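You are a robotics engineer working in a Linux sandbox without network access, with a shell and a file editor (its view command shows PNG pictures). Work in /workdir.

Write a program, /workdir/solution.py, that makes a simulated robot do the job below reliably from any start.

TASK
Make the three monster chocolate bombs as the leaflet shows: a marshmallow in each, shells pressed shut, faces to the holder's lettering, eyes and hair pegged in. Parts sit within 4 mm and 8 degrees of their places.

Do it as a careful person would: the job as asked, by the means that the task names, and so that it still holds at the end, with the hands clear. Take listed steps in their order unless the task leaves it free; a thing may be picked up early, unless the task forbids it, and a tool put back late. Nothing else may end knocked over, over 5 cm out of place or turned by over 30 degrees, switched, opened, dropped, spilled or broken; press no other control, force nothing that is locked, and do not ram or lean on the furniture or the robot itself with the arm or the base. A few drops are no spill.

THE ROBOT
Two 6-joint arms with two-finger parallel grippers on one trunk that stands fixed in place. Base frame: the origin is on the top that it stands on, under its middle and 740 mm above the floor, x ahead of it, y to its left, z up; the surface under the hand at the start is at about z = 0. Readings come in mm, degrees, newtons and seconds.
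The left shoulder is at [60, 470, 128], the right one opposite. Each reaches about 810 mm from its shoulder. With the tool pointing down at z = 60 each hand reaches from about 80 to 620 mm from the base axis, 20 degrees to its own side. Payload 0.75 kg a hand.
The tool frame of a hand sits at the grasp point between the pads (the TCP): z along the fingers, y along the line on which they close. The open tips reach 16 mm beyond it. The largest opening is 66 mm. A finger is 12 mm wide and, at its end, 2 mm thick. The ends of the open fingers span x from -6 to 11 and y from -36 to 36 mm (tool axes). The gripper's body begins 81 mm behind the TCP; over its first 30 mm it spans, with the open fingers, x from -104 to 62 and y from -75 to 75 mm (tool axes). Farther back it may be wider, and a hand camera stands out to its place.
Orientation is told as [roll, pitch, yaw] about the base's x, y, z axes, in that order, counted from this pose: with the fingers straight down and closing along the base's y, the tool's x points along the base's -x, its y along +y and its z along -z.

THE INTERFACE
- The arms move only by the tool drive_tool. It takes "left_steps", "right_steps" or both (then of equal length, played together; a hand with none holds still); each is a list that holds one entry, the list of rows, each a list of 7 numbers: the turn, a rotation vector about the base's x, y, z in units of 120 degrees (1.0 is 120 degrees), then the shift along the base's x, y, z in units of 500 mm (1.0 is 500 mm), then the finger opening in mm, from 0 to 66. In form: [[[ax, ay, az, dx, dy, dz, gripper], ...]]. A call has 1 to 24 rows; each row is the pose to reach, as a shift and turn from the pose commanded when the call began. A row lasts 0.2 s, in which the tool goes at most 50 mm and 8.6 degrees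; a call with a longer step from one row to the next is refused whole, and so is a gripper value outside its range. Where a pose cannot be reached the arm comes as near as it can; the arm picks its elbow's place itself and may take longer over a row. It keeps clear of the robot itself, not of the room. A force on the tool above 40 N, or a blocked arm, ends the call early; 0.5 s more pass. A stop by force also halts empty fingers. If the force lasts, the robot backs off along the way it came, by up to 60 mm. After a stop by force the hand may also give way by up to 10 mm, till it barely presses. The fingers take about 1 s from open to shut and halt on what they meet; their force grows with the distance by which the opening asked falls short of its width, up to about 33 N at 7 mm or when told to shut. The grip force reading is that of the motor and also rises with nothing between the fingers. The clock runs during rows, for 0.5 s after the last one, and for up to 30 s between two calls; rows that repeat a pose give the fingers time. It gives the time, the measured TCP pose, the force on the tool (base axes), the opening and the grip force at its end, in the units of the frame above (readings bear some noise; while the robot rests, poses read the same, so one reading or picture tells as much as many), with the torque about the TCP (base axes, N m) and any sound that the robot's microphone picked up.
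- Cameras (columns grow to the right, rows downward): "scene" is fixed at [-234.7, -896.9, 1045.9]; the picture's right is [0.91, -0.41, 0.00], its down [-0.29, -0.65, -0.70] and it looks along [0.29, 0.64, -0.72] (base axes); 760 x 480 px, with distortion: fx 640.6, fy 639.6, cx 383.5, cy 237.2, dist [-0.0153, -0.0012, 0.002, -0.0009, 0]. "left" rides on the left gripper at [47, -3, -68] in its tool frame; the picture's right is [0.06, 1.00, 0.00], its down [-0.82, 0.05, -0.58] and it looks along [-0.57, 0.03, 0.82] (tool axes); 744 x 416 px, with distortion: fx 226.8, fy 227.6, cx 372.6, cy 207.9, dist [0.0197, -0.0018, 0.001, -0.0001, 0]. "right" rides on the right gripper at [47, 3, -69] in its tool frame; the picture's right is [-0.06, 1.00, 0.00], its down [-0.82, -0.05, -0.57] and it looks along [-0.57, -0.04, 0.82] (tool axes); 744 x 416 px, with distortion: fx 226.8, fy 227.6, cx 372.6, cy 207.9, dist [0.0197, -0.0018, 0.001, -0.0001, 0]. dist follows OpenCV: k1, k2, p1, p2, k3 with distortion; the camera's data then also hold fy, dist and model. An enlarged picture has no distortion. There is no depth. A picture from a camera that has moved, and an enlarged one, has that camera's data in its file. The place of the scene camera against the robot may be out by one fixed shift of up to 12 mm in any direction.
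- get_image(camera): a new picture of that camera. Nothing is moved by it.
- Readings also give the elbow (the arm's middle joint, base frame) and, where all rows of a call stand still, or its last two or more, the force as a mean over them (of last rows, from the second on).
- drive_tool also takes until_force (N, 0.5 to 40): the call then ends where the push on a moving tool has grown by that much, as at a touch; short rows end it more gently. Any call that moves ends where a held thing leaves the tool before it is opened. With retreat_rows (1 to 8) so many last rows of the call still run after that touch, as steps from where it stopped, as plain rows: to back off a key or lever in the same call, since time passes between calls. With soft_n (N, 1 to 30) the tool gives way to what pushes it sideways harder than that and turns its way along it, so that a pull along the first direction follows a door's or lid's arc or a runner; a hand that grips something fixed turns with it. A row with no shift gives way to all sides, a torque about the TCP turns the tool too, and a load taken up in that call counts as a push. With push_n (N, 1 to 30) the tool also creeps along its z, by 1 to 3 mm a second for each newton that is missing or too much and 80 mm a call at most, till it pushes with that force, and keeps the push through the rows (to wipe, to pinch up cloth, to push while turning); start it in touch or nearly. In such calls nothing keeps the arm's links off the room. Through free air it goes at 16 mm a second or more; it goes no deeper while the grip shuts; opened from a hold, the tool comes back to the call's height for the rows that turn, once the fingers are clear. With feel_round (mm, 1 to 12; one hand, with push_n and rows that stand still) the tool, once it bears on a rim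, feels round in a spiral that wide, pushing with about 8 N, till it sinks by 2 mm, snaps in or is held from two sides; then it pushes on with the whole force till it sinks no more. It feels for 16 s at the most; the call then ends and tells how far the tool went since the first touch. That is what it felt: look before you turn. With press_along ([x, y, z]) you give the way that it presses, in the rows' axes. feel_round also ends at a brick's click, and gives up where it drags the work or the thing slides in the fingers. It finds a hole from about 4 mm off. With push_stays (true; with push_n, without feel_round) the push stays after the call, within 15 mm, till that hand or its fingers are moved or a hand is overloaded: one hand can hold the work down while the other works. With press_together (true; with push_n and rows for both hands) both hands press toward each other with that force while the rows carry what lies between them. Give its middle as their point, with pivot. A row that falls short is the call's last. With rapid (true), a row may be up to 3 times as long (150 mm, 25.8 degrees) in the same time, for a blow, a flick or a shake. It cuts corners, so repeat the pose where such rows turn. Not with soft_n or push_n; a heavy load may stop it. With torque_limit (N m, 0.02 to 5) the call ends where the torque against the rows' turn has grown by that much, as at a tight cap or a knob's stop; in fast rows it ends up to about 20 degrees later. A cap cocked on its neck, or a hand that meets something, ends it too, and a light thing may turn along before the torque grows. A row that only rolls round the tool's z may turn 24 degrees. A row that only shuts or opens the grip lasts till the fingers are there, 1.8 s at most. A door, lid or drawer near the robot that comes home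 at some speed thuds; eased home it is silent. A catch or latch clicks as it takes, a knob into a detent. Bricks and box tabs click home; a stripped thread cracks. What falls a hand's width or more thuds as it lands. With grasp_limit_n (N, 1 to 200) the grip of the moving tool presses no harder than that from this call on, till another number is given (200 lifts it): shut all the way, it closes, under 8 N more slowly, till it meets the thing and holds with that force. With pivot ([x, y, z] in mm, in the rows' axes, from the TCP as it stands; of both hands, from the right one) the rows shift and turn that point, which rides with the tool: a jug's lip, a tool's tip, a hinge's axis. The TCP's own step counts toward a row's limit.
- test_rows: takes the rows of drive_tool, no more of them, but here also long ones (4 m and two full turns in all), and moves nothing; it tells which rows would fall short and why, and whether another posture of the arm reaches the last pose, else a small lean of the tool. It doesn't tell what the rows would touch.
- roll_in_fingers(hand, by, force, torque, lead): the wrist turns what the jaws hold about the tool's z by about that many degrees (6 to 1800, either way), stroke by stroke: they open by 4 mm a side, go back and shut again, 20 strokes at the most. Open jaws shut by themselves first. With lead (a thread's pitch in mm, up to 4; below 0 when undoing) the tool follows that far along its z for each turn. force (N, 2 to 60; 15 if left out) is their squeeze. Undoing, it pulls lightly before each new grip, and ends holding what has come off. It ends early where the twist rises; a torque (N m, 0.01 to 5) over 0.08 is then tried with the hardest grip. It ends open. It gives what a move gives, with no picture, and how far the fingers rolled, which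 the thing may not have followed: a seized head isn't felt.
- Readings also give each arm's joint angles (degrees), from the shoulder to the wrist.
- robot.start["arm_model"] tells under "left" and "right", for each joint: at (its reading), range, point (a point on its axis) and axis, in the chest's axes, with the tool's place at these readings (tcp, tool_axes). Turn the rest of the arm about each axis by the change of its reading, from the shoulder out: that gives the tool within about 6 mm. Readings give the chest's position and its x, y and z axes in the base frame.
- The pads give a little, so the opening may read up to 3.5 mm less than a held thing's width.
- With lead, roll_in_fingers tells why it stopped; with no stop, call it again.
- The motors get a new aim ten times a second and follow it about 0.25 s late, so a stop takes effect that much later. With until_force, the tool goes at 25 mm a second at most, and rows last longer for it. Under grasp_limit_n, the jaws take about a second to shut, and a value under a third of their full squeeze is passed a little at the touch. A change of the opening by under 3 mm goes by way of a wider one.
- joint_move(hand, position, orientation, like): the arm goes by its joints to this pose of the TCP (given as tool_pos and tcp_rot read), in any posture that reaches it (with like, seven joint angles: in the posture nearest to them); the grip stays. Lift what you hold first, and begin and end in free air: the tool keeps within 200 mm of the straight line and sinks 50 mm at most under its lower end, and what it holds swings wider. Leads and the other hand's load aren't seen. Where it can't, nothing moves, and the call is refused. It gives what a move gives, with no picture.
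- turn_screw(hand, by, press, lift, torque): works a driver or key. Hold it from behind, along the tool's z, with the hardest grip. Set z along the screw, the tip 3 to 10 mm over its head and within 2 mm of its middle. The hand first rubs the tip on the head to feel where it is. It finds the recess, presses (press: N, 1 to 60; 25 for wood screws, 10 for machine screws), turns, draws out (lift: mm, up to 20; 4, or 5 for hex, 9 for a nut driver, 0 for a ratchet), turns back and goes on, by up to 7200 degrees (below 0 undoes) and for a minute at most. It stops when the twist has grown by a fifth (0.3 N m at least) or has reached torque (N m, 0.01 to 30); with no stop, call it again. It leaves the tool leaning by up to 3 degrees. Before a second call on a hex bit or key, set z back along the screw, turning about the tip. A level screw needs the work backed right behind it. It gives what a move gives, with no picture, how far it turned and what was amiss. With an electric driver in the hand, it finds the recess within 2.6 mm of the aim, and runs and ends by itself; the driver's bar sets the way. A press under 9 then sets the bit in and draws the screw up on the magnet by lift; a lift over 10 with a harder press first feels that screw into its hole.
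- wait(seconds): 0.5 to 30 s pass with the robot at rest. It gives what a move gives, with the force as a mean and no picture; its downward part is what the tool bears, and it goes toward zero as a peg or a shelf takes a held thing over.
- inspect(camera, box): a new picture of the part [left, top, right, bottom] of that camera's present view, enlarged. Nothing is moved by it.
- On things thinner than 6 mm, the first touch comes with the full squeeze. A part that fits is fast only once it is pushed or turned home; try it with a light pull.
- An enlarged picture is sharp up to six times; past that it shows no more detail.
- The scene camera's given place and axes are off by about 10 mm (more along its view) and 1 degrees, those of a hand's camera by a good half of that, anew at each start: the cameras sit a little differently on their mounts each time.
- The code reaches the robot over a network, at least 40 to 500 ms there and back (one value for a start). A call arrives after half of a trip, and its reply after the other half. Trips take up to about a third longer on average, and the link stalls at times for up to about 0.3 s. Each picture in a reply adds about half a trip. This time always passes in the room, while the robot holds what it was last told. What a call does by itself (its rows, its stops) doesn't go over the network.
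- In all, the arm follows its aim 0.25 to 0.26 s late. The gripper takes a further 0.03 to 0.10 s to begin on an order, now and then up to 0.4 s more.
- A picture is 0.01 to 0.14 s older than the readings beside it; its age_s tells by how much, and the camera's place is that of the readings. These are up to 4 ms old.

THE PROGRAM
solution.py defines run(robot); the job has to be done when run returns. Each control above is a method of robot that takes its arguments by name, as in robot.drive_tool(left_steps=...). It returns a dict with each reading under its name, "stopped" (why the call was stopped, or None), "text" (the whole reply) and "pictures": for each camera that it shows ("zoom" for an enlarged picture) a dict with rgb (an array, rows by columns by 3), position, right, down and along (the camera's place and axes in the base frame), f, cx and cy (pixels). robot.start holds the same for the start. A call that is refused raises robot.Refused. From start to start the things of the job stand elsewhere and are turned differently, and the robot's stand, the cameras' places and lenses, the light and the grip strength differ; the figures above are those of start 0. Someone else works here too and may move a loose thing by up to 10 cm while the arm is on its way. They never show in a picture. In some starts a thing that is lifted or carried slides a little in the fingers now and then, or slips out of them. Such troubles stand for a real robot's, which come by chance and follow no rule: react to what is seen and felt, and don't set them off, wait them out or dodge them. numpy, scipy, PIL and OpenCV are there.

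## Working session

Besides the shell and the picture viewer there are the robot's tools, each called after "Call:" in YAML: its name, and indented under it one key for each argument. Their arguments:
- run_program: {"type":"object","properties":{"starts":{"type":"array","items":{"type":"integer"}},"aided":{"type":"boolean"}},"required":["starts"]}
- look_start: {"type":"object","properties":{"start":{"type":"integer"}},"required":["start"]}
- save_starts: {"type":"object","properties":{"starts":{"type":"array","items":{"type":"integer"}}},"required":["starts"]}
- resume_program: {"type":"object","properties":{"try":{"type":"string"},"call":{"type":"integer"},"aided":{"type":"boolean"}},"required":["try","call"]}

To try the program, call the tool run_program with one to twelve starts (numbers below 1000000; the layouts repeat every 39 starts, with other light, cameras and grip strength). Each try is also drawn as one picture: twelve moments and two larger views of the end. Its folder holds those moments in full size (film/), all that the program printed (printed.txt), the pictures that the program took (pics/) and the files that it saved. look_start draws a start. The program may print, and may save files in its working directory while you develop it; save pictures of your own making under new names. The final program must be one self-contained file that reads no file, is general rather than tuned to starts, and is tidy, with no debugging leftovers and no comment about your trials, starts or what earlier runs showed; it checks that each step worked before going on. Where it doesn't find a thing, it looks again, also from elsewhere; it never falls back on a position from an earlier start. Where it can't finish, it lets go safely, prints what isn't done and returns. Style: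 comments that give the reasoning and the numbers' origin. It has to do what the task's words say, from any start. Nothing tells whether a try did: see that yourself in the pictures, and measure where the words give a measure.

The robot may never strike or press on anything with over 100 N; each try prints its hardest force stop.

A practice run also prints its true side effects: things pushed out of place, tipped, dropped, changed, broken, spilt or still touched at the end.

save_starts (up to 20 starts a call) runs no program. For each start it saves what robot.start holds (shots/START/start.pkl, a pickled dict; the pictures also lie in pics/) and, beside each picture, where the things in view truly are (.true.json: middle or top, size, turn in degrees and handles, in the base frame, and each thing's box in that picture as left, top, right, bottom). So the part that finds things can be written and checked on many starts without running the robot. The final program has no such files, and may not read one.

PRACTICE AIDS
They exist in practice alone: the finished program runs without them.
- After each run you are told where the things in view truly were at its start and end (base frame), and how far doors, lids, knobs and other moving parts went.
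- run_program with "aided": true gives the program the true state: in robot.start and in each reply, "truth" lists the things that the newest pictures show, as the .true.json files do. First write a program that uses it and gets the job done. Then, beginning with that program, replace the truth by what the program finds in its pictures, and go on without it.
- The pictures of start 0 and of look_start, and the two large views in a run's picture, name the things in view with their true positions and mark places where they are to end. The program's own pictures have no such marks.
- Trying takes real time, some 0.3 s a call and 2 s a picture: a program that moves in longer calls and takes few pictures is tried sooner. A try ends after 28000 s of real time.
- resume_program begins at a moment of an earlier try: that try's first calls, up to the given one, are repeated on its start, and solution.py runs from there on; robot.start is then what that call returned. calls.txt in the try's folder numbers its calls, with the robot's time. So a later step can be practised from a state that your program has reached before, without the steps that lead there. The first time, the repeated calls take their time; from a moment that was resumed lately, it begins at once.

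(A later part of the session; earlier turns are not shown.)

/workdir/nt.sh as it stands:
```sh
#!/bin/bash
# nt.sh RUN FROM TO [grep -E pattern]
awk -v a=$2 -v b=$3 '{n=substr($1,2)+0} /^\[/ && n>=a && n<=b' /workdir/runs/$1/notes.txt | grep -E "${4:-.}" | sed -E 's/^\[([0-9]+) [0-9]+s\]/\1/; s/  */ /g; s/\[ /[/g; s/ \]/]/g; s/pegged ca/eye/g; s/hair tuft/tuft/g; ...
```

```bash
cd /workdir && cat src/i_scout.py src/g_find.py src/f_world.py
```

```text
# ---------------------------------------------------------------- looking round

# Survey poses of each arm: bearing from straight ahead toward the middle, reach, height, pitch, spin.
# Together they show all the table that the arms can reach, from well above everything on it.
SURVEY = [(70, 490, 200, 0, 0), (80, 350, 215, 5, 0), (75, 210, 215, 10, 0), (15, 210, 215, 10, 0),
          (40, 320, 215, 0, 0), (5, 370, 215, 0, 0), (38, 450, 200, -8, 0), (50, 380, 180, -30, -30)]
# Views of the holder from unlike postures tell the joints' errors apart: spin, pitch.
HOLDER_VIEWS = [(0, 0), (-85, -5), (85, 5), (0, -30), (40, 20), (-150, 20)]
WANTED = {kind: {EYES: 6, TUFTS: 3, MARSHMALLOWS: 3}.get(kind, 1) for kind in KINDS}


class Scout:
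    """Moves the hands about and keeps the knowledge of the room up to date."""

    def __init__(self, robot):
        self.robot, self.world = robot, World()
        self.arms = [Arm(robot, 'left'), Arm(robot, 'right')]
        self.held, self.rounds, self.sought = None, 0, KINDS

    def other(self, arm):
        return self.arms[1 - self.arms.index(arm)]

    def parked(self, arm):
        return abs(arm.joints - home(arm)).max() < 8

    def park(self, arm):
        if self.parked(arm):
            return
        if LEAFLET in self.world.slabs:
            arm.drive(way_to(self.world, arm, home(arm), arm.gap, np.zeros((0, 3)), None))
        else:
            arm.drive([home(arm)])

    def travel(self, arm, goal, opening=None, part=None):
        """Take a hand to a posture, the other one being out of the way. part is no obstacle."""
        self.park(self.other(arm))
        load = apply(self.held.hold, self.held.kind.bounds) if self.held else np.zeros((0, 3))
        for _ in range(4):
            arm.drive(way_to(self.world, arm, goal, max(arm.gap, opening or 0), load, part), opening, 0.7 if self.held else 1.0)
            if norm(arm.miss(arm.forward(goal))) < 20:
                return
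        raise Trouble(f'the {arm.hand} arm does not follow its aim')

    def rise(self, arm, height=HOVER):
        """Go straight up, slowly at first, while the fingers are still beside something."""
        start = arm.joints
        arm.drive([raised(arm, start, height * share) for share in (0.3, 0.6, 1)], pace=0.3)

    def look(self, arm, points=None):
        """A new view from this hand; with points, enlarged to just hold them."""
        if points is None:
            return View(self.robot.get_image(camera=arm.hand)['pictures'][arm.hand], arm)
        lens = arm.lens
        size = np.array(lens['rgb'].shape[1::-1])
        local = apply(inverse(arm.pose @ arm.mount), points)
        pixels = local[:, :2] / np.maximum(local[:, 2:], 10) * lens['f'] + [lens['cx'], lens['cy']]
        half = size / 2 * np.clip((np.ptp(pixels, axis=0) / size).max(), 1 / 6, 1)
        middle = np.clip((pixels.min(0) + pixels.max(0)) / 2, half, size - half)
        frame = [int(round(edge)) for edge in (*(middle - half), *(middle + half))]
        return View(self.robot.inspect(camera=arm.hand, box=frame)['pictures']['zoom'], arm)

    def look_from(self, point, slant, earlier, points=None, distance=200):
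        """Take a free hand to where it sees a point well, and look."""
        arm, posture = vantage(self.world, self.arms, point, slant, earlier, distance)
        self.travel(arm, posture, OPEN)
        return self.look(arm, points)

    def look_at_fingers(self, arm):
        views = []
        for opening in (16, OPEN):
            arm.grip(opening)
            views.append(self.look(arm, apply(arm.pose, grid([-22, 30], [-62, 62], [12]))))
        return views

    def scan(self, arm):
        """Wide views of this arm's side of the table, from somewhat other places in each round."""
        self.park(self.other(arm))
        for bearing, reach, height, pitch, spin in np.array(SURVEY) - [9 * (self.rounds % 3), 0, 0, 0, 0]:
            above = place(arm.base) * [1, 1, 0] + reach * turn(Z, arm.side * bearing)[:3, 0] + height * Z
            goal = arm.solve(shift(above) @ downward(arm.side * (bearing + spin), pitch))
            if LEAFLET in self.world.slabs:
                self.travel(arm, goal, OPEN)
            else:
                arm.drive([goal], OPEN)
            yield self.look(arm)

    def circle_holder(self, arm, centre):
        self.park(self.other(arm))
        outward, views = unit((centre - place(arm.base)) * [1, 1, 0]), []
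        for spin, pitch in HOLDER_VIEWS:
            turned = downward(heading(outward) + arm.side * spin, pitch)
            camera = turned @ arm.mount
            # 210 mm off, with the holder in the upper part of the picture, clear of the fingers.
            above = centre - 210 * unit(axis_of(camera) - 0.35 * camera[:3, 1]) - place(camera)
            postures = arm.solve(shift(above - np.arange(30, 200, 20)[:, None] * outward) @ turned)
            for q in postures[arm.leeway(postures) > 0][:1]:
                arm.drive([raised(arm, arm.joints, 30), raised(arm, q, 30), q])
                views.append(self.look(arm))
        return views

    def calibrate(self):
        """Find the cameras' mounts, the arms' errors and the slabs. Returns the wide views taken."""
        views, slabs = [], self.world.slabs
        for arm in self.arms:
            fingers, agreement = [], 0
            for view in self.scan(arm):
                views.append(view)
                # What lies behind the dark fingers may mislead, so they must match before two grounds.
                if agreement < 0.7:
                    fingers = fingers[-2:] + self.look_at_fingers(arm)
                    agreement = find_mount(arm, fingers) * (len(fingers) > 2)
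        for view in views:
            view.locate()
        poses = flat_poses(shift([300, 0, MAT_TOP + HOLDER.size[2]]), [np.arange(-150, 151, 12), np.arange(-264, 265, 12)],
                           np.arange(0, 180, 7.5))
        guess = poses[np.argmax(sum(np.maximum(holder_score(view, poses), 0) ** 2 for view in views))]
        # The cases repeat, so that guess can be one case off; the plate's outline tells.
        holder = max(guess @ shift(CASES[[1, 0, 2]]), key=lambda T: sum(bool(match_holder(view, T)) for view in views))
        for arm in self.arms[::-1]:
            views += self.circle_holder(arm, place(holder))
        matches = [(HOLDER, edges) for edges in (match_holder(view, holder) for view in views) if edges]
        if any(sum(edges.view.arm is arm for _, edges in matches) < 3 for arm in self.arms):
            raise Trouble('the holder is not to be found')
        slabs[HOLDER] = holder
        for reach in (20, 6, 2):
            adjust(self.arms, slabs, matches, reach)
        tighten(self.arms, slabs, views, (3, 2))
        few = views[::2]
        mat, _ = search(MAT, shift([300, 0, MAT_TOP]), few, [np.arange(-90, 91, 10)] * 2, np.arange(-12, 13, 2), 8)
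        slabs[MAT], _ = search(MAT, mat, few, [np.arange(-10, 11, 2.5)] * 2, np.arange(-2, 2.1, 0.5), 2.5)
        slabs[BOARD] = find_board(slabs[MAT], views)
        tighten(self.arms, slabs, views, (6, 4, 2.5, 1.5))
        slabs[LEAFLET], _ = search(LEAFLET, slabs[MAT] @ shift([MAT.size[0] / 2, 0, -6]) @ LEAFLET_LEAN, few,
                                   [np.arange(0, 81, 4), np.arange(-100, 101, 4)], [-3, 0, 3], 4)
        slabs[HOLDER] = lettering_forward(slabs[HOLDER], views)
        return views

    def examine(self, spot):
        """Look closely at a spot, and note the part that is there, if any."""
        shell, views = spot.family in COLOURS, []
        kinds = [kind for kind in self.sought if kind.family == spot.family and (self.missing(kind.stands_for) or not shell)]
        frame = spot.point + grid(*[np.array([-1, 1]) * (32 if shell else 17)] * 3)
        for _ in range(3):
            # Only a slanting view shows which way up a tuft is; a face shows best from above.
            views.append(self.look_from(spot.point, 25 if shell else 54, views, frame))
            for other in self.world.parts:
                if other.kind.slim and 11 < norm(other.centre - spot.point) < 35:
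                    views[-1].hide(apply(other.pose, other.kind.shape.points), 0.5)
            results = identify(kinds, spot.point, views, self.world)
            merit, kind, pose = results[0]
            rivals = [other for other, sort, T in results if sort is not kind or angle(axis_of(T), axis_of(pose)) > 20]
            good = merit > -0.2
            if good and merit > max(rivals + [-1]) + 0.15 / len(views) and (merit > -0.08 or len(views) > 1):
                break
            if merit < -0.35 and len(views) > 1:
                break
        part = Part(kind, pose)
        known = any(other.kind.family == kind.family and norm(part.centre - other.centre) < 0.3 * (kind.width + other.kind.width)
                    for other in self.world.parts)
        # Only a face can share its place with another part of its family.
        if good and (kind.faced or not known):
            self.world.parts.append(part)

    def missing(self, kind):
        return max(WANTED[kind] - sum(part.kind.stands_for is kind for part in self.world.parts), 0)

    def lacking(self, family):
        return sum(self.missing(kind) for kind in KINDS if kind.family == family)

    def take_stock(self, views, near=None):
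        """Examine the spots that these wide views show, till no part is lacking or no spot is left."""
        world, tried = self.world, []
        while len(tried) < (30 if near is None else 4):
            spots = [spot for spot in find_spots(views, world)
                     if all(spot.family != old.family or norm(spot.point - old.point) > 7 for old in tried)
                     and (near is None or norm((spot.point - near)[:2]) < 250)]
            world.spots = [spot for k, spot in enumerate(spots)
                           if sum(other.family == spot.family for other in spots[:k]) < self.lacking(spot.family)]
            if not world.spots:
                return
            while world.spots:
                hands = np.array([place(arm.pose) for arm in self.arms if not self.parked(arm)] or [np.zeros(3)])
                world.spots.sort(key=lambda spot: -norm(hands - spot.point).min())
                tried.append(world.spots.pop())
                with suppress(Trouble):
                    self.examine(tried[-1])

    def views_round(self, point):
        """Wide views of a point's surroundings from three sides."""
        views = []
        for _ in range(3):
            views.append(self.look_from(point, 20, views, distance=270))
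        return views

    def search_all(self):
        self.rounds += 1
        self.take_stock([view for arm in self.arms for view in self.scan(arm)])

    def find_slab(self, shape):
        """Look for a slab that someone may have moved. Returns how it has moved."""
        old = self.world.slabs[shape]
        views = self.views_round(place(old))
        T, _ = search(shape, old, views, [np.arange(-112, 113, 8)] * 2, np.arange(-40, 41, 5), 6)
        T, _ = search(shape, T, views, [np.arange(-8, 9, 2)] * 2, np.arange(-4, 5), 2.5)
        T, agreement = fit(shape, T, views, (4, 2.5, 1.5), np.array([9, 9, 0.01, 0.001, 0.001, 4]), slack=1)
        if agreement < 0.4:
            return np.eye(4)
        self.world.slabs[shape] = shift([*T[:2, 3], old[2, 3]]) @ turn(Z, heading(T[:3, 0]))
        return self.world.slabs[shape] @ inverse(old)


# ---------------------------------------------------------------- finding the parts

# A spot's point lies this high above whatever the part rests on.
SPOT_HEIGHT = 9.0
Spot = namedtuple('Spot', 'family point strength')


def oddities(view, world):
    """Where a picture differs from the bare surfaces: one map for each family, and where it tells."""
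    surface = np.zeros(view.clear.shape, np.uint8)

    def paint(points, label):
        # Cut at the plane just before the camera, so that corners behind it do no harm.
        points = np.linspace(points[:, None], points[None], 12).reshape(-1, 3)
        points = points[view.local(points)[:, 2] > 25]
        if len(points) > 2:
            cv2.fillConvexPoly(surface, cv2.convexHull(np.int32(np.round(view.project(points)))), label)

    paint(grid(*TABLE.T + [-12, 12], [0]), 1)
    for label, shape in enumerate((MAT, BOARD, HOLDER), 2):
        paint(apply(world.slabs[shape], box(*shape.size[:2], -shape.size[2], 0)), label)
    paint(apply(world.slabs[LEAFLET], box(*LEAFLET.size[:2] + 8, -6, 0)), 0)
    for T, solids in ((np.eye(4), ROBOT), (world.slabs[HOLDER], PAPER_CASES)):
        for x, y, z, radius, wide, high, _ in solids:
            paint(apply(T, lathe((radius + wide + 3, z - high), (radius + wide + 3, z + high), count=12, centre=(x, y))), 0)
    paint(apply(world.slabs[HOLDER], LETTERING), 0)
    for part in world.parts:
        paint(apply(part.pose, part.kind.bounds), 0)
    surface *= cv2.erode(view.clear, np.ones((3, 3)))
    change = view.channel(np.eye(3))
    for label in range(5):
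        if (surface == label).any():
            change[surface == label] -= np.median(change[surface == label], 0) if label else change[surface == 0]
    # Lamps and soft shadows vary slowly; a wide median takes them out and leaves small things.
    slow = (cv2.medianBlur(np.uint8(np.clip(change * 100 + 128, 0, 255)), 61) - 128.0) / 100
    # Against the blue mat even grey looks warm, by about 0.45.
    tints = {colour: np.clip((change @ TINTS[colour] - 0.45 * (colour == 'orange') * (surface == 2)) / 0.3 - 0.9, 0, 1)
             for colour in COLOURS}
    plain = 1 - np.max(list(tints.values()), 0)
    change = change - np.clip(slow, -0.35, 0.35)
    # The wooden board is as red as a white part, but less blue by about 0.45 and darker by 0.25.
    white = np.where(surface == 3, np.minimum(change @ BLUE / 0.2, change @ LIGHT / 0.11), change @ WHITE / 0.14)
    maps = dict(tints, white=np.clip(white - 0.6, 0, 1) * plain, dark=np.clip(change @ DARK / 0.3 - 1, 0, 1) * plain)
    return {family: np.float32(image) for family, image in maps.items()}, np.uint8(surface > 0)


def find_spots(views, world):
    """Places that look like a part from most views that cover them. Known parts are left out."""
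    step = 2
    xs, ys = (np.arange(low, high, step) for low, high in TABLE.T)
    points = grid(xs, ys, [0])
    points[:, 2] = world.floor(points) + SPOT_HEIGHT
    points = points.reshape(len(xs), len(ys), 3)
    sums, weight = {}, np.zeros(points.shape[:2])
    for view in views:
        maps, tells = oddities(view, world)
        pixels = view.project(points)
        # Steep, near views count most; beyond 60 degrees things hide one another.
        steep = np.maximum((view.pose[2, 3] - points[..., 2]) / norm(points - place(view.pose)) - 0.45, 0)
        share = steep * sample(tells, pixels, cv2.INTER_NEAREST)
        weight += share
        for family, image in maps.items():
            sums[family] = sums.get(family, 0) + share * sample(image, pixels)
    spots, free = [], np.ones(weight.shape, bool)
    for family in ('green', 'purple', 'orange', 'dark', 'white'):
        radius, sure = (SHELL, 0.3) if family in COLOURS else (7, 0.35 if family == 'white' else 0.6)
        disc = np.float32(cv2.getStructuringElement(cv2.MORPH_ELLIPSE, (int(2 * radius / step) | 1,) * 2))
        strength = cv2.filter2D(sums[family] / (weight + 0.03) * free, -1, disc / disc.sum())
        while strength.max() > 0.7 * sure:
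            point = points.reshape(-1, 3)[strength.argmax()]
            # A marshmallow is wider than the disc: take the middle of the strong patch.
            point = points[(norm(points - point) < 13) & (strength > 0.85 * strength.max())].mean(0)
            spots.append(Spot(family, point, strength.max()))
            # Only a sure spot keeps the other families off its place.
            if strength.max() > sure:
                free &= norm(points - point) > radius + 5
            strength[norm(points - point) < radius + 21] = 0
    return spots


def lying(kind, point, tilt, direction):
    """The pose of a part that rests on a top at this point, its axis tilted toward direction."""
    T = turn(Z, direction) @ turn(Y, tilt) @ shift(-kind.middle)
    lowest = apply(T, np.r_[kind.shape.points, [kind.foot * Z]])[:, 2].min()
    return shift(point - lowest * Z) @ T


def turn_face(T, views, most_tilt):
    """Turn a face about its dome's centre till its bores, mouth and scar fall on dark places."""
    tilts = grid(*[np.arange(-most_tilt, most_tilt + 1, 3)] * 2, [0])
    poses = shift(place(T)) @ turn(tilts[norm(tilts) <= most_tilt]) @ turn(Z, np.arange(0, 360, 4))[:, None]
    marks = np.r_[np.repeat(SOCKETS - 0.6 * Z, 2, 0), MOUTH[::4], SCAR[1::2]]
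    scores = np.zeros(poses.shape[:2])
    for view in views:
        scale = view.f / norm(place(T) - place(view.pose))
        fine, coarse = (cv2.GaussianBlur(view.channel(DARK), (0, 0), blur * scale) for blur in (0.7, 3))
        darkness = np.tanh((fine - coarse) / 0.2) * view.clear
        for row, tilted in zip(scores, poses):
            points = apply(tilted, marks)
            facing = angle(points - place(T), place(view.pose) - points) < 80
            row += (sample(darkness, view.project(points)) * facing).mean(1)
    return poses.reshape(-1, 4, 4)[scores.argmax()]


def identify(kinds, point, views, world):
    """Try these kinds of one family in every way that they can rest near a point.

    Returns (merit, kind, pose) for the best fit of each kind and tilt, the best first. The merit
    is by how much more of its edges agree than is usual for the kind.
    """
    shell = kinds[0].family in COLOURS
    steps = [np.arange(-15, 15.1, 2.5) if shell else np.arange(-10.5, 10.6, 1.5)] * 2
    floors = list(np.unique(world.floor(point + np.r_[[[0, 0, 0]], ring(25 if shell else 10, 0, 8)])))
    # It may also sit in a bottom shell, lean in a face's socket, or stand in a hole of the board.
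    perched = int(point[2] - SPOT_HEIGHT > floors[-1] + 4)
    floors += [point[2] - SPOT_HEIGHT] * perched
    floors += [floors[-1] - PEG_LENGTH] * int(not shell and floors[-1] == world.slabs[BOARD][2, 3])
    found = []
    for kind in kinds:
        for tilt in kind.rests + (20, 36) * perched * kind.pegged:
            turns = [0] if tilt in (0, 180) else np.arange(0, 360, 30 if shell else 20)
            tries = [search(kind.shape, lying(kind, np.r_[point[:2], floor], tilt, 0), views, steps, turns, 2.2 if shell else 1.3,
                            kind.middle) for floor in floors]
            found.append((*max(tries, key=lambda result: result[1]), kind, tilt))
    best, results = max(result[1] for result in found), []
    for T, score, kind, tilt in found:
        # A face's score is low till its marks are turned into place.
        if score < best - 0.3 and not kind.faced:
            continue
        # Only shells and lying parts are free to lean; the height is that of the top they rest on.
        lean = 12 if shell else 0.5 if tilt in (0, 180) else 8
        spread = np.array([4, 4, 4 if shell else 0.7 + 2 * perched, lean, lean, 15])
        if kind.faced:
            T, _ = fit(DOMES[kind.family], T, views, (5, 3, 2, 1), spread, slack=0.4)
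            T = turn_face(T, views, 45)
        T, agreement = fit(kind.shape, T, views, (4, 2, 1.5, 1, 0.7) if shell else (2, 1.5, 1, 0.7), spread, slack=0.4)
        results.append((agreement - kind.usual, kind, T))
    return sorted(results, key=lambda result: -result[0])


def spread_in(T, shifts, turns):
    """A covariance, in base axes, from spreads along and about the axes of frame T."""
    axes = np.kron(np.eye(2), T[:3, :3])
    return axes @ np.diag(np.square([*shifts, *turns])) @ axes.T


def refit(kind, T, view, shifts, turns, axes=None):
    """Match a part near pose T in one close view. Returns its pose and how well it agrees.

    shifts and turns say how far off it may be, along and about the given axes or its own.
    """
    reach = np.arange(-4, 4.1) * min(max(shifts[:2]) / 2, 1)
    start, _ = search(kind.shape, T, [view], [reach] * 2, np.arange(-2, 3) * turns[2] if kind.faced else [0], 1.0)
    spread = spread_in(T if axes is None else axes, shifts, turns)
    return fit(kind.shape, start, [view], (2, 1.5, 1, 0.7), spread, prior=T)


def sound(kind, agreement):
    return agreement > kind.usual - 0.27


def follow(part, view):
    """Refit a part that should be resting where it was. False if it is gone or lies differently."""
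    kind, T, turns, axes = part.kind, part.pose, [5, 5, 5 if part.kind.faced else 0.01], None
    tilt = angle(axis_of(T), Z)
    rest = 90 * round(tilt / 90)
    if kind.slim and abs(tilt - rest) < 6:
        # A slim part that stands or lies on a flat top is exactly upright or level, whichever way it points.
        T = tipped_to(T @ shift(kind.middle), axis_of(turn(Z, heading(axis_of(T))) @ turn(Y, rest))) @ shift(-kind.middle)
        turns, axes = [0.7, 0.7, 5 if rest == 90 else 0.01], np.eye(4)
    T, agreement = refit(kind, T, view, [3, 3, 1.5], turns, axes)
    if sound(kind, agreement):
        part.pose = T
    return sound(kind, agreement)


def check_hold(part, view):
    """Refit how a part sits between the fingers, where it can only slide and turn along the pads."""
    kind, before = part.kind, view.tool @ part.hold
    spreads = ([1.5, 0.4, 1.5], [1.5, 1.5, 2]) if kind.slim else ([2, 0.4, 2], [1.5, 4, 2])
    T, agreement = max(refit(kind, before, view, *spreads, view.tool),
                       fit(kind.shape, before, [view], (2, 1.5, 1, 0.7), spread_in(view.tool, *spreads)), key=lambda result: result[1])
    # A slim part's size tells its distance only to 2 mm, so within that the pick knew better.
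    old, new = apply(np.array([before, T]), [kind.middle])[:, 0]
    sight = unit(new - place(view.pose))
    if sound(kind, agreement):
        part.hold = inverse(view.tool) @ shift(kind.slim * np.clip((old - new) @ sight, -2, 2) * sight) @ T
    return sound(kind, agreement)


def covered(seat, view):
    """Whether a peg's head hides its socket: there the picture lacks the colour of the dome."""
    face = seat.base.part
    tint = TINTS[face.kind.family]
    skin = apply(face.pose, lathe((21, 17.5), (25, 11.5), count=24))
    skin = skin[view.sees(skin) & (angle(skin - place(face.pose), place(view.pose) - skin) < 70)]
    if len(skin) < 5:
        return False
    head = view.values(tint, apply(seat.pose, lathe((3.5, PEG_LENGTH + 2), (4.5, PEG_LENGTH + 2), count=16)))
    return np.median(head) < 0.55 * np.median(view.values(tint, skin))


def upright_in(seat, view):
    """Whether a peg stands straight in its socket: from above, the rim of its head is centred there."""
    rim = Shape([ring(7.4, 15)], tuple(np.negative(TINTS[seat.base.kind.family])), 1.0)
    T, _ = search(rim, seat.pose, [view], [np.arange(-6, 6.1, 0.5)] * 2, [0], 1.0)
    return covered(seat, view) and norm(place(T) - place(seat.pose)) < 2


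# ---------------------------------------------------------------- the room

class Part:
    """A part and where it is. hold is its pose in the tool frame while a hand carries it."""

    def __init__(self, kind, pose):
        self.kind, self.pose, self.hold = kind, pose, None
        self.shut = False

    @property
    def centre(self):
        return apply(self.pose, [self.kind.middle])[0]


def outside(excess):
    """Signed distance from a box, given by how far a point lies beyond each pair of its walls."""
    return norm(np.maximum(excess, 0)) + np.minimum(excess.max(-1), 0)


def distance_to(solids, local):
    return np.min([outside(np.c_[abs(norm(local[:, :2] - (x, y)) - radius) - wide, abs(local[:, 2] - z) - high]) - rounding
                   for x, y, z, radius, wide, high, rounding in solids], 0)


# The robot's shoulders and middle pole, as wide as its own guard takes them (mapped with test_rows).
ROBOT = [solid(r, 0, h, (60, y)) for y in (-470, 470) for r, h in ((120, 92), (72, 200))] + [solid(58, 0, 66), solid(36, 0, 400)]
PAPER_CASES = [solid(29.5, 0, 16, centre[:2], hollow=25) for centre in CASES]
# The part of the table that the arms can reach.
TABLE = np.array([[20, -540], [590, 540]])


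class World:
    """Where the flat things (slabs) and the parts are known to be.

    spots are places yet to be examined; mishaps are tool poses at which something went wrong.
    """

    def __init__(self):
        self.slabs, self.parts, self.spots, self.mishaps = {}, [], [], []

    def floor(self, points):
        """Height of whatever flat top lies under these points."""
        height = np.zeros(np.shape(points)[:-1])
        for shape in (MAT, BOARD, HOLDER):
            T = self.slabs[shape]
            height[(abs(apply(inverse(T), points)[..., :2]) < shape.size[:2] / 2).all(-1)] = T[2, 3]
        return height

    def clearance(self, points, skip=()):
        """Distance of each point from the nearest obstacle, up to 40 mm."""
        flat = points.reshape(-1, 3)
        gaps = np.minimum(flat[:, 2], 40)
        for shape, T in self.slabs.items():
            near = flat[:, 2] < apply(T, shape.points)[:, 2].max() + 40
            local = apply(inverse(T), flat[near]) + shape.size[2] / 2 * Z
            gaps[near] = np.minimum(gaps[near], outside(abs(local) - shape.size / 2))
        things = [([s], np.eye(4), s[:3], norm(s[4:6])) for s in ROBOT]
        things += [(PAPER_CASES, self.slabs[HOLDER], place(self.slabs[HOLDER]), 100)] * (HOLDER in self.slabs)
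        things += [(part.kind.solids, part.pose, part.centre, part.kind.width / 2) for part in self.parts if part not in skip]
        for solids, T, centre, radius in things:
            near = np.flatnonzero(abs(flat[:, 1] - centre[1]) < radius + 40)
            near = near[norm(flat[near] - centre) < radius + 40]
            gaps[near] = np.minimum(gaps[near], distance_to(solids, apply(inverse(T), flat[near])))
        return gaps.reshape(points.shape[:-1])
```

```bash
cd /workdir && ./sm.sh 034; cat src/dev_log.py
```

```text
== 034_start78
502 TROUBLE the eye is not in the fingers as it was
633 DO search_all
678 DO search_all
716 PLAN tuft [284 -306 24] tilt 0 cost 11.9 right lean 53 via [388.1 -13.4 19.3] tilt 90.0@180 yaw 180 1.9s
770 DO find_slab
796 RESULT All threeBmbs are made.
796 VERDICT off (2.1, 'eye') tilt 0 yaws [-1, -2, -1] unseen 3 troubles 1
796 END 1263s real, 94s cpu ['292116']
== 034_start79
143 TROUBLE the place for the gB is not as it was
151 DO find_slab
385 TROUBLE the place for the pF is not as it was
404 DO find_slab
420 TROUBLE the pB has left its place
494 DO search_all
563 DO search_all
643 DO search_all
685 DO search_all
754 DO search_all
1015 DO find_slab
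1026 DO find_slab
1037 DO find_slab
1048 RESULT Not done: one pB is not in place; one mm is not in place; one pF is not in place; one eye is not in place; one eye is not in plac
1048 VERDICT off (171.7, 'marsh') tilt 0 yaws [0, 1, 15] unseen 0 troubles 3
1048 END 1646s real, 174s cpu ['291076']
== 034_start80
151 TROUBLE the place for the gB is not as it was
159 DO find_slab
379 TEXT ["left hand out of reach, approached asFr as the arm can: row 2 (row 2: the arm would meet the robot'sBdy; short by 4 mm and 0 degrees)"]
379 TROUBLE the left arm fell short of a pose
385 TEXT ["left hand out of reach, approached asFr as the arm can: row 3 (row 3: the arm would meet the robot'sBdy; short by 3 mm and 0 degrees)"]
385 TROUBLE the left arm fell short of a pose
640 DO find_slab
679 RESULT All threeBmbs are made.
679 VERDICT off (85.3, 'marsh') tilt 0 yaws [0, -1, 0] unseen 1 troubles 3
679 END 1074s real, 71s cpu ['289096']
== 034_start81
484 PLAN eye [324 -153 22] tilt 180 cost 11.9 right lean 45 via [428.4 -332.9 19.4] tilt 90.0@-90 yaw -90 2.9s
533 PLAN tuft [111 -58 11] tilt 180 cost 14 left lean 45 via [189.6 183.6 19.4] tilt 90.0@180 yaw 180 7.0s
620 DO find_slab
648 RESULT All threeBmbs are made.
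648 VERDICT off (2.6, 'tuft') tilt 0 yaws [3, -2, 2] unseen 3 troubles 0
648 END 1007s real, 85s cpu ['290148']
== 034_start84
495 TROUBLE the eye cannot be taken as it seems to lie
610 DO find_slab
637 RESULT All threeBmbs are made.
637 VERDICT off (1.7, 'eye') tilt 0 yaws [-2, -4, 1] unseen 3 troubles 1
637 END 1130s real, 85s cpu ['290212']
== 034_start85
555 DO find_slab
592 RESULT All threeBmbs are made.
592 VERDICT off (2.5, 'eye') tilt 0 yaws [-1, -1, 1] unseen 3 troubles 0
592 END 1049s real, 79s cpu ['290216']
== 034_start88
271 STOPPED stopped in row 6 (left hand): the held thing left the tool; the commanded pose is now the measured one
271 TROUBLE stopped in row 6 (left hand): the held thing left the tool; the commanded pose is now the measured one
285 TROUBLE the place for the oF is not as it was
481 PLAN eye [280 -148 21] tilt 180 cost 12.2 right lean 45 via [419.3 -352.5 19.4] tilt 90.0@90 yaw 90 2.7s
606 DO find_slab
620 RESULT All threeBmbs are made.
620 VERDICT off (85.1, 'marsh') tilt 0 yaws [0, -3, -2] unseen 0 troubles 2
620 END 1034s real, 78s cpu ['290812']
== 034_start90
211 PLAN mm [160 -274 11] tilt 92 cost 7.4 right lean 39 via [424.6 -343.3 12] tilt 0.0@0 yaw 0 1.6s
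362 PLAN eye [240 -156 21] tilt 180 cost 12.3 right lean 45 via [220.9 126.6 19.4] tilt 90.0@45 yaw 45 10.6s
617 DO find_slab
650 RESULT All threeBmbs are made.
650 VERDICT off (2.2, 'marsh') tilt 0 yaws [2, -1, 2] unseen 0 troubles 0
650 END 1042s real, 84s cpu ['290268']
== 034_start91
434 PLAN eye [513 -284 9] tilt 180 cost 12 right lean 45 via [425 -349.3 19.4] tilt 90.0@90 yaw 90 3.8s
480 PLAN eye [256 -329 21] tilt 180 cost 12.6 right lean 45 via [425 -349.3 19.4] tilt 90.0@90 yaw 90 2.8s
523 PLAN tuft [273 -414 11] tilt 180 cost 13.1 right lean 45 via [165.9 -99.9 19.3] tilt 90.0@45 yaw 45 6.4s
579 STOPPED stopped in row 2 (right hand): the force on the tool passed its limit at 40 N (the readings are from after the stop); the commanded pose i
579 TROUBLE stopped in row 2 (right hand): the force on the tool passed its limit at 40 N (the readings are from after the stop); the commanded pose i
583 TROUBLE the tuft is no longer where it was
601 TROUBLE the tuft is no longer where it was
616 PLAN tuft [278 -355 20] tilt 89 cost 7.8 right lean 1 via [185.2 -91.9 19.3] tilt 90.0@180 yaw 180 6.4s
633 PLAN tuft [174 -92 18] tilt 90 cost 8 right lean 0 via [181.3 41.1 19.3] tilt 90.0@-135 yaw -135 6.7s
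651 PLAN tuft [173 33 17] tilt 90 cost 8 left lean 0 via [413.9 351.2 19.3] tilt 90.0@45 yaw 45 3.9s
682 TROUBLE the place for the tuft is not as it was
722 TROUBLE the tuft cannot be taken as it seems to lie
728 TROUBLE the tuft cannot be taken as it seems to lie
733 TROUBLE the tuft cannot be taken as it seems to lie
736 TROUBLE the tuft cannot be taken as it seems to lie
741 TROUBLE the tuft cannot be taken as it seems to lie
746 TROUBLE the tuft cannot be taken as it seems to lie
746 CRASH elf.recover()
746 VERDICT off (171.0, 'marsh') tilt 0 yaws [0, 8, 40] unseen 0 troubles 10
746 END 1211s real, 129s cpu ['290000']
== 034_start92
164 TROUBLE the oB is not in the fingers as it was
242 PLAN mm [495 -258 11] tilt 89 cost 7.5 right lean 46 via [429.3 -313 12] tilt 0.0@0 yaw 0 3.1s
637 DO find_slab
674 RESULT All threeBmbs are made.
674 VERDICT off (2.4, 'eye') tilt 0 yaws [2, -2, 1] unseen 3 troubles 1
674 END 1032s real, 79s cpu ['288708']


# ================= development only =================
import builtins, pickle, time, traceback, os, json
np.set_printoptions(precision=2, suppress=True, linewidth=220)
class Tap:
    def __init__(s, robot):
        s.robot = robot; s.start = robot.start; s.Refused = robot.Refused; s.f = open('log.pkl', 'wb'); s.notes = open('notes.txt', 'w')
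        s.n = 0; s.clock = robot.start.get('clock', 0); s.t0 = time.time(); s.truth = None; s.fit = 0; s.troubles = 0
    def say(s, *a): s.troubles += a[0] == 'TROUBLE'; builtins.print(f'[{s.n} {s.clock:.0f}s]', *a, file=s.notes, flush=True)
    def dump(s, **k): pickle.dump(dict(k, n=s.n), s.f); s.f.flush()
    def __getattr__(s, name):
        def call(**k):
            assert s.n < 1100 and s.troubles < 10, 'dev limit'
            r = getattr(s.robot, name)(**k); s.n += 1; s.clock = r.get('clock', s.clock); s.truth = r.get('truth'); s.reply = r
            if r.get('stopped'): s.say('STOPPED', r['stopped'][:200])
            more = [l for l in r.get('text', '').split('\n') if l and name == 'drive_tool' and not l.startswith(('left_', 'right_', 'chest', 'clock', 'left joints', 'right joints', 'stops so', 'truth', 'stopped', 'clock'))]
            if more: s.say('TEXT', [m[:200] for m in more])
            return r
        return call
def desc(T): return f'{place(T).round(1)} tilt {angle(axis_of(T), Z):.1f}@{heading(axis_of(T)):.0f} yaw {heading(T[:3, 0]):.0f}'
def spy(owner, name, after=None, before=None):
    old = owner[name] if isinstance(owner, dict) else getattr(owner, name, None)
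    if old is None: return
    def new(*a, **k):
        b = before(*a, **k) if before else None
        r = old(*a, **k)
        if after: after(r, b, *a, **k)
        return r
    owner.__setitem__(name, new) if isinstance(owner, dict) else setattr(owner, name, new)
ARM_KEYS = 'zero_error base mount told_mount finger_mount aim bias opening lead read gap'.split()
def state(job):
    W = job.world
    return dict(slabs={k: W.slabs.get(globals()[k]) for k in ('HOLDER', 'MAT', 'BOARD', 'LEAFLET')}, parts=[(p.kind.name, p.pose, p.shut) for p in W.parts],
                arms=[tuple(getattr(a, k) for k in ARM_KEYS) for a in job.arms], held=job.held and (W.parts.index(job.held), job.held.hold),
                seats=[s.part and W.parts.index(s.part) for s in job.seats])
def restore(job, st):
    W = job.world; KN = {k.name: k for k in KINDS + OVERTURNED}
    W.slabs.update({globals()[k]: T for k, T in st['slabs'].items()}); W.parts[:] = [Part(KN[n], T) for n, T, _ in st['parts']]
    for p, e in zip(W.parts, st['parts']): p.shut = e[2]
    for a, vals in zip(job.arms, st['arms']): a.__dict__.update(zip(ARM_KEYS, vals))
    for s, i in zip(job.seats, st['seats']): s.part = None if i is None else W.parts[i]
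def verdict(robot, say, rb):
    truth = robot.get_image(camera='scene').get('truth')
    if not truth: return
    h = next(t for t in truth if 'holder' in t['name']); H = shift([*h['centre'][:2], 0]) @ turn(Z, h['yaw']); worst = []; yaws = []
    def local(t): return apply(inverse(H), [t['centre']])[0]
    def near(name, p):
        c = [t for t in truth if name in t['name']]
        if not c: worst.append((0, 0, name + '?')); return np.array(p)
        t = min(c, key=lambda t: norm(local(t) - p)); worst.append((round(float(norm(local(t) - p)), 1), min(t.get('tilt') or 0, 180 - (t.get('tilt') or 0) if 'marsh' in name else 999), name)); return local(t)
    for colour, x in zip(COLOURS, (-85, 0, 85)):
        near(colour + ' bottom', [x, 0, 38]); near('marsh', [x, 0, 45]); a, b, c = near('eye', [x + 9.5, -4.3, 78]), near('eye', [x - 9.5, -4.3, 78]), near('tuft', [x, 13.2, 81])
        yaws.append(int(round((heading(a - b) + wrap(heading(c - (a + b) / 2) - 90)) / 2)))
    text = f"VERDICT off {max(worst)[::2]} tilt {max(w[1] for w in worst)} yaws {yaws} unseen {sum('?' in w[2] for w in worst)} troubles {rb.troubles}"
    say(text); builtins.print(text)
real_run = run
def run(robot):
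    rb = Tap(robot); say = rb.say; G = globals()
    if robot.start.get('clock', 0) > 1:
        path, n = open('/workdir/resume.txt').read().split(); f = open(f'/workdir/runs/{path}/log.pkl', 'rb'); rb.n = int(n)
        rb.start = pickle.load(f)['start']
        while True:
            e = pickle.load(f)
            if e['what'] == 'plan' and e['n'] == rb.n: break
        Job.calibrate = lambda job: restore(job, e['state']) or 1; stock = Job.take_stock
        Job.take_stock = lambda job, views, *a: views == 1 or stock(job, views, *a)
    rb.dump(what='start', start=rb.start)
    def on_look(v, b, job, arm, points=None):
        v.n = rb.n; rb.dump(what='view', hand=arm.hand, jpg=cv2.imencode('.jpg', v.rgb[..., ::-1], [1, 93, cv2.IMWRITE_JPEG_SAMPLING_FACTOR, cv2.IMWRITE_JPEG_SAMPLING_FACTOR_444])[1], f=v.f, centre=v.centre, read=v.read, gap=v.gap, zoom=points is not None, state=state(job), truth=rb.truth)
        if rb.truth and points is not None and any(s.part for s in job.seats):
            say('      truth', *[f"{t['name'][:9]}{np.round(t['centre'], 1)} t{t.get('tilt')} y{t.get('yaw')};" for t in rb.truth if 'centre' in t and 'holder' not in t['name'] and norm(np.subtract(t['centre'], points.mean(0))[:2]) < 42])
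    spy(Job, 'look', on_look)
    def on_drive(r, b, arm, postures, opening=None, pace=1.0, push=None, **k):
        rb.dump(what='drive', hand=arm.hand, before=b, goal=postures[-1] - arm.zero_error, aim=arm.aim, read=arm.read, sag=arm.sag(arm.read), pace=pace, push=push, force=arm.force, bias=arm.bias, ok=r)
        if push is not None: rb.pushes.append(f'{push}>{arm.above(arm.forward(postures[-1])):.1f}/{arm.force[2]:.0f}')
    rb.pushes = []
    spy(Arm, 'drive', on_drive, lambda arm, *a, **k: (arm.read, arm.aim))
    spy(Arm, 'nudge', lambda r, b, arm, miss: rb.dump(what='nudge', miss=miss, moved=apply(arm.pose, [TIP])[0] - b), lambda arm, miss: apply(arm.pose, [TIP])[0])
    spy(Arm, 'descend', lambda r, b, arm, T, *a, **k: say('   descend', rb.n - b, 'miss', arm.miss(T).round(1), 'rot', norm(rotation_between(arm.pose, T)).round(1), 'F', arm.force.round(0), *rb.pushes), lambda *a, **k: (rb.pushes.clear(), rb.n)[1])
    spy(Arm, 'bear_down', lambda r, b, arm, T, f: say('   bear', f, 'miss', arm.miss(T).round(1), 'gap', arm.gap, *rb.pushes, 'SNAP' * arm.snapped), lambda *a, **k: rb.pushes.clear())
    spy(G, 'covered', lambda r, b, seat, view: say('   covered', seat.kind.name, r))
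    spy(G, 'upright_in', lambda r, b, seat, view: r or say('   upright', seat.kind.name, r))
    spy(Arm, 'grip', lambda r, b, arm, o, **k: o or say('   grip', arm.gap))
    spy(G, 'find_mount', lambda r, b, arm, v: say('mount', arm.hand, round(r, 2), place(arm.mount) - place(arm.told_mount)))
    spy(Job, 'calibrate', lambda r, b, job: say('calibrated', [a.zero_error for a in job.arms], *[desc(T) for T in job.world.slabs.values()]))
    spy(G, 'find_spots', lambda r, b, *a, **k: say('spots', *[f'{s.family}{s.point[:2].astype(int)}{s.strength:.2f}' for s in r]))
    def on_id(r, b, kinds, point, views, *a):
        family = kinds[0].family
        say(' id', family, point.round(), len(views), *[f'{k.name}/{angle(axis_of(T), Z):.0f}:{s + k.usual:.2f}' for s, k, T in r[:3]]); rb.dump(what='identify', family=family, point=point, views=[v.n for v in views], result=[(s, k.name, T) for s, k, T in r])
    spy(G, 'identify', on_id)
    spy(Job, 'examine', lambda r, b, job, spot: [say('  ->', r.kind.name, r.centre.round(1), desc(r.pose).split('] ')[1]) for r in job.world.parts[b:]], lambda job, spot: len(job.world.parts))
    def on_fit(r, b, shape, T, views, *a, **k):
        rb.fit = r[1]; rb.last = r[0]
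        if shape in (HOLDER, BOARD) and (len(views) > 1 or views[0].f > 240): say('   slab', round(r[1], 2), 'moved', twist_between(T, r[0]).round(1)); rb.dump(what='slab', kind='HOLDER' if shape is HOLDER else 'BOARD', prior=T, pose=r[0], view=views[0].n, score=r[1])
    spy(G, 'fit', on_fit)
    def on_refit(r, b, kind, T, view, *a, **k):
        names = [f.name for f in traceback.extract_stack()]
        if 'check_hold' not in names: log_fit('follow' if 'follow' in names else 'hang' if 'lifts_bomb' in names else 'base', kind, T, *r, view)
        else: rb.holds.append(r)
    def log_fit(who, kind, T, found, score, view, more=''):
        say('  ', who, kind.name[:12], round(score, 2), 'ok' if sound(kind, score) else 'BAD', more, 'moved', twist_between(T, found).round(1), desc(found)); rb.dump(what=who, kind=kind.name, prior=T, pose=found, view=view.n, score=score)
    spy(G, 'refit', on_refit); rb.holds = []
    def on_hold(r, b, part, view):
        log_fit('hold', part.kind, view.tool @ b, view.tool @ part.hold, max(rb.fit, rb.holds[0][1]), view, f'gap {view.gap}'); rb.holds.clear()
    spy(G, 'check_hold', on_hold, lambda part, view: part.hold)
    def on_plan(leg, b, job, goal):
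        T = leg.part.pose @ leg.grasp
        say('PLAN', goal.kind.name, leg.part.centre.round(), f'tilt {angle(axis_of(leg.part.pose), Z):.0f} cost {leg.cost:.1f}', leg.arm.hand, f'lean {angle(axis_of(T), -Z):.0f}', 'to goal' if leg.seat is goal else 'via', desc(leg.seat.pose), f'{time.process_time() - b:.1f}s')
    spy(Job, 'plan', on_plan, lambda job, goal: (rb.dump(what='plan', state=state(job)), time.process_time())[1])
    G['print'] = lambda *a: (say('TROUBLE' if a[0] == 'Trouble:' else 'RESULT', *[str(x)[:170] + (' CRASH ' + traceback.format_exc()[-700:] if isinstance(x, ValueError) else '') for x in a[a[0] == 'Trouble:':]]), a[0] == 'Trouble:' or builtins.print(a[0][:90]))
    for name in ('put_back', 'search_all', 'find_slab', 'settle_doubt', 'straighten', 'recheck', 'lifts_bomb'): spy(Job, name, None, lambda *a, name=name: say('DO', name))
    if 'experiment' in G: experiment(rb)
    try:
        real_run(rb)
    except Exception:
        say('CRASH', traceback.format_exc()[-900:]); builtins.print('CRASH', traceback.format_exc()[-100:])
    try: verdict(robot, say, rb)
    except Exception: say('VERDICT failed', traceback.format_exc()[-300:])
```

```bash
cd /workdir && W=230 ./nt.sh 034_start79 340 500
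```

```text
342 truth oB[310 -30 38] t0 y-51; mm[310 -30 45] t0 y-50;
342 follow oF 0.75 ok moved [0.2 -0.9 -1.2 -0.3 -0.2 0.1] [304.5 -30.1 49.8] tilt 0.4@132 yaw -73
344 truth oB[310 -30 38] t0 y-51; mm[310 -30 45] t0 y-50;
344 follow oF 0.77 ok moved [-0.3 0.1 0.9 0.4 0.8 0.1] [304.2 -30 50.7] tilt 0.5@-6 yaw -73
349 descend 5 miss [0.5 -0.8 3.3] rot 0.4 F [-3 4 0]
351 TEXT ['heard: snap']
351 bear 12 miss [-0.4 -0.2 1.4] gap 2.7 0>-0.1/2 3>-1.0/3 SNAP
352 PLAN pF [280 170 29] tilt 1 cost 0.7 left lean 9 to goal [385.6 -5.4 49.9] tilt 0.3@92 yaw -73 0.3s
354 truth
354 follow pF 0.79 ok moved [0.5 -1.6 -0 -1 0.8 0.1] [280.9 168.3 17.3] tilt 0.7@116 yaw -16
357 descend 3 miss [-0.3 -0.6 -0.5] rot 0.2 F [0 0 6]
358 grip 53.8
361 truth mm[392 -7 45] t0 y45; pB[392 -6 38] t0 y-110;
361 hold pF 0.82 ok gap 53.5 moved [0.8 -0.3 0.3 0.4 0.4 0.3] [353.3 7.7 83.2] tilt 0.7@26 yaw -72
361 base pB 0.91 ok moved [0.1 -0.9 0.8 0 -0 0] [385.7 -6.4 27.1] tilt 0.0@-180 yaw -73
361 follow mm 1 ok moved [-0.1 0 1.7 -0 -0 -0] [386.2 -7 37.9] tilt 0.0@138 yaw -73
367 descend 6 miss [0.1 0.2 1.8] rot 0.4 F [-2 2 -0]
370 bear 6 miss [-2.2 3.1 -4.4] gap 53.6 0>4.1/1 3>3.0/9 0>0.2/4 
374 truth mm[393 -5 45] t0 y45; pB[393 -5 38] t0 y-110;
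374 follow pF 0.56 ok moved [2.1 -1.5 2.6 -6.4 -3.4 -2.9] [387.8 -7.9 52.7] tilt 7.2@117 yaw -76
374 PLAN pF [387 -7 64] tilt 7 cost 0.4 right lean 8 to goal [385.7 -6.4 50.1] tilt 0.0@-180 yaw -73 0.4s
378 truth mm[393 -5 45] t0 y45; pB[393 -5 38] t0 y-110;
378 follow pF 0.72 ok moved [-0.4 0.2 -1.4 -5.2 1.3 3.1] [387.4 -7.7 51.4] tilt 11.7@102 yaw -72
381 descend 3 miss [0.1 -0.2 1] rot 0.2 F [2 4 2]
382 grip 53.9
385 truth mm[403 -44 73] t12 y44; pB[402 -42 66] t12 y-110;
385 hold pF 0.73 ok gap 53.9 moved [-0.3 -0.8 -0.4 -0.9 0.1 0.3] [397.5 -47.7 78.8] tilt 1.1@79 yaw -72
385 base pB 0 BAD moved [1 -4 0 0 0 0] [386.7 -10.4 26.3] tilt 0.0@-180 yaw -73
385 TROUBLE the place for the pF is not as it was
385 DO put_back
386 grip 53.9
393 descend 5 miss [-0.4 -0.6 0.3] rot 0.4 F [4 6 6] 0>0.0/6
395 DO settle_doubt
395 DO recheck
397 truth mm[394 -5 45] t0 y44; pB[393 -5 38] t0 y-110;
397 base pB 0.46 BAD moved [2.7 -1.7 4.9 -0.3 -0.3 0] [388.4 -8.1 31.2] tilt 0.4@136 yaw -73
400 truth mm[394 -5 45] t0 y44; pB[393 -5 38] t0 y-110;
400 base pB 0.33 BAD moved [2.1 -1.5 1.9 -0.1 0.1 0] [387.8 -8 28.2] tilt 0.1@56 yaw -73
404 truth mm[394 -5 45] t0 y44; pB[393 -5 38] t0 y-110;
404 base pB 0.3 BAD moved [1.1 2.6 0.4 -0.1 -0.1 -0] [386.9 -3.9 26.7] tilt 0.1@134 yaw -73
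404 DO find_slab
411 slab 0.87 moved [0.1 0.5 -0 -0 0 -0.1]
411 DO recheck
413 truth mm[394 -5 45] t0 y44; pB[393 -5 38] t0 y-110;
413 base pB 0.44 BAD moved [2.1 -2.2 4.9 -0.3 -0.1 0] [388 -8.2 31.2] tilt 0.3@108 yaw -73
416 truth mm[394 -5 45] t0 y44; pB[393 -5 38] t0 y-110;
416 base pB 0.31 BAD moved [1.8 -1.6 1.4 -0.1 0 0] [387.7 -7.7 27.7] tilt 0.1@76 yaw -73
420 truth mm[394 -5 45] t0 y44; pB[393 -5 38] t0 y-110;
420 base pB 0.28 BAD moved [0.7 2.2 0.6 0.1 -0.1 -0] [386.6 -3.9 26.9] tilt 0.1@-139 yaw -73
420 TROUBLE the pB has left its place
423 truth mm[394 -5 45] t0 y44; pB[393 -5 38] t0 y-110;
423 id p [386 -6 35] 1 pB/23:0.50 pB/24:0.36 pF/41:0.24
425 truth mm[394 -5 45] t0 y44; pB[393 -5 38] t0 y-110;
425 id p [386 -6 35] 2 pB/10:0.37 pB/27:0.34 pB/25:0.31
432 spots dark[280 -173]0.61 dark[311 -172]0.61 dark[246 -173]0.53 dark[357 -74]0.44 white[100 37]0.90 white[70 36]0.86 white[276 -1]0.78 white[34 321]0.72 white[21 -96]0.61 white[84 11]0.57 white[319 16]0.56 white[130 42]0.48 whi
436 truth
436 id white [277 -2 33] 1 eye/88:0.42 eye/124:0.42 mm/0:0.29
438 truth
438 id white [277 -2 33] 2 eye/83:0.35 eye/47:0.34 eye/124:0.34
438 spots dark[280 -173]0.61 dark[311 -172]0.61 dark[246 -173]0.53 dark[357 -74]0.44 white[100 37]0.90 white[70 36]0.86 white[276 -1]0.78 white[34 321]0.72 white[21 -96]0.61 white[84 11]0.57 white[319 16]0.56 white[130 42]0.48 whi
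440 truth
440 id white [319 16 33] 1 mm/88:0.20 eye/125:0.16 mm/0:0.13
442 truth
442 id white [319 16 33] 2 mm/88:0.19 eye/0:0.17 mm/0:0.16
442 spots dark[280 -173]0.61 dark[311 -172]0.61 dark[246 -173]0.53 dark[357 -74]0.44 white[100 37]0.90 white[70 36]0.86 white[276 -1]0.78 white[34 321]0.72 white[21 -96]0.61 white[84 11]0.57 white[319 16]0.56 white[130 42]0.48 whi
444 truth
444 id white [237 -14 33] 1 eye/124:0.33 mm/86:0.30 eye/51:0.30
446 truth
446 id white [237 -14 33] 2 eye/121:0.33 eye/0:0.27 eye/51:0.23
446 spots dark[280 -173]0.61 dark[311 -172]0.61 dark[246 -173]0.53 dark[357 -74]0.44 white[100 37]0.90 white[70 36]0.86 white[276 -1]0.78 white[34 321]0.72 white[21 -96]0.61 white[84 11]0.57 white[319 16]0.56 white[130 42]0.48 whi
448 truth
448 id white [205 -20 33] 1 eye/90:0.51 eye/130:0.46 eye/53:0.30
450 truth
450 id white [205 -20 33] 2 eye/129:0.41 eye/89:0.34 eye/49:0.31
452 truth mm[394 -5 45] t0 y44; pB[393 -5 38] t0 y-110;
452 id white [386 -7 45] 1 eye/41:0.47 eye/90:0.36 mm/86:0.34
454 truth mm[394 -5 45] t0 y44; pB[393 -5 38] t0 y-110;
454 id white [386 -7 45] 2 eye/91:0.32 eye/45:0.29 eye/123:0.26
462 spots dark[280 -174]0.54 dark[232 -174]0.54 dark[319 -174]0.54 white[273 -4]0.78 white[239 -14]0.77 white[21 86]0.74 white[23 310]0.72 white[53 325]0.68 white[308 13]0.61 white[99 -1]0.58 white[24 340]0.51 white[141 -8]0.47 wh
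464 truth
464 id white [273 -5 33] 1 mm/83:0.28 eye/87:0.24 eye/128:0.19
466 truth
466 id white [273 -5 33] 2 eye/91:0.23 eye/125:0.21 eye/47:0.19
466 spots dark[280 -174]0.54 dark[232 -174]0.54 dark[319 -174]0.54 white[273 -4]0.78 white[239 -14]0.77 white[21 86]0.74 white[23 310]0.72 white[53 325]0.68 white[308 13]0.61 white[99 -1]0.58 white[24 340]0.51 white[141 -8]0.47 wh
468 truth
468 id white [240 -14 33] 1 eye/123:0.43 eye/91:0.39 eye/54:0.33
470 truth
470 id white [240 -14 33] 2 eye/121:0.28 eye/56:0.26 eye/88:0.22
470 spots dark[280 -174]0.54 dark[232 -174]0.54 dark[319 -174]0.54 white[273 -4]0.78 white[239 -14]0.77 white[21 86]0.74 white[23 310]0.72 white[53 325]0.68 white[308 13]0.61 white[99 -1]0.58 white[24 340]0.51 white[141 -8]0.47 wh
472 truth
472 id white [308 14 33] 1 eye/122:0.33 eye/51:0.20 mm/0:0.18
474 truth
474 id white [308 14 33] 2 eye/48:0.28 mm/0:0.23 eye/120:0.23
474 spots dark[280 -174]0.54 dark[232 -174]0.54 dark[319 -174]0.54 white[273 -4]0.78 white[239 -14]0.77 white[21 86]0.74 white[23 310]0.72 white[53 325]0.68 white[308 13]0.61 white[99 -1]0.58 white[24 340]0.51 white[141 -8]0.47 wh
476 truth eye[156 10 21] t0 y-53;
476 id white [141 -8 21] 1 eye/180:0.43 eye/95:0.39 eye/50:0.25
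478 truth eye[156 10 21] t0 y-53;
478 id white [141 -8 21] 2 eye/101:0.17 mm/86:0.14 eye/122:0.11
480 truth mm[394 -5 45] t0 y44; pB[393 -5 38] t0 y-110;
480 id p [387 -5 55] 1 pF/6:0.52 pB/26:0.54 pB^/166:0.48
483 truth mm[394 -5 45] t0 y44; pB[393 -5 38] t0 y-110;
483 id p [387 -5 55] 2 pF/12:0.68 pB/16:0.32 pB/23:0.26
483 -> pF [387.4 -4.6 62.7] tilt 12.1@109 yaw -72
489 spots dark[458 -160]0.50 white[24 102]0.72 white[328 10]0.40 white[317 -305]0.36 white[21 -100]0.32 white[128 99]0.29 white[238 401]0.29 white[25 -133]0.29 white[216 -306]0.28 white[21 68]0.28 white[287 -305]0.27 white[273 402
491 truth
491 id white [329 10 33] 1 mm/87:0.21 eye/90:0.21 mm/0:0.21
494 truth
494 id white [329 10 33] 2 eye/86:0.22 eye/117:0.20 eye/56:0.19
494 spots dark[458 -160]0.50 white[24 102]0.72 white[328 10]0.40 white[317 -305]0.36 white[21 -100]0.32 white[128 99]0.29 white[238 401]0.29 white[25 -133]0.29 white[216 -306]0.28 white[21 68]0.28 white[287 -305]0.27 white[273 402
494 DO search_all
```

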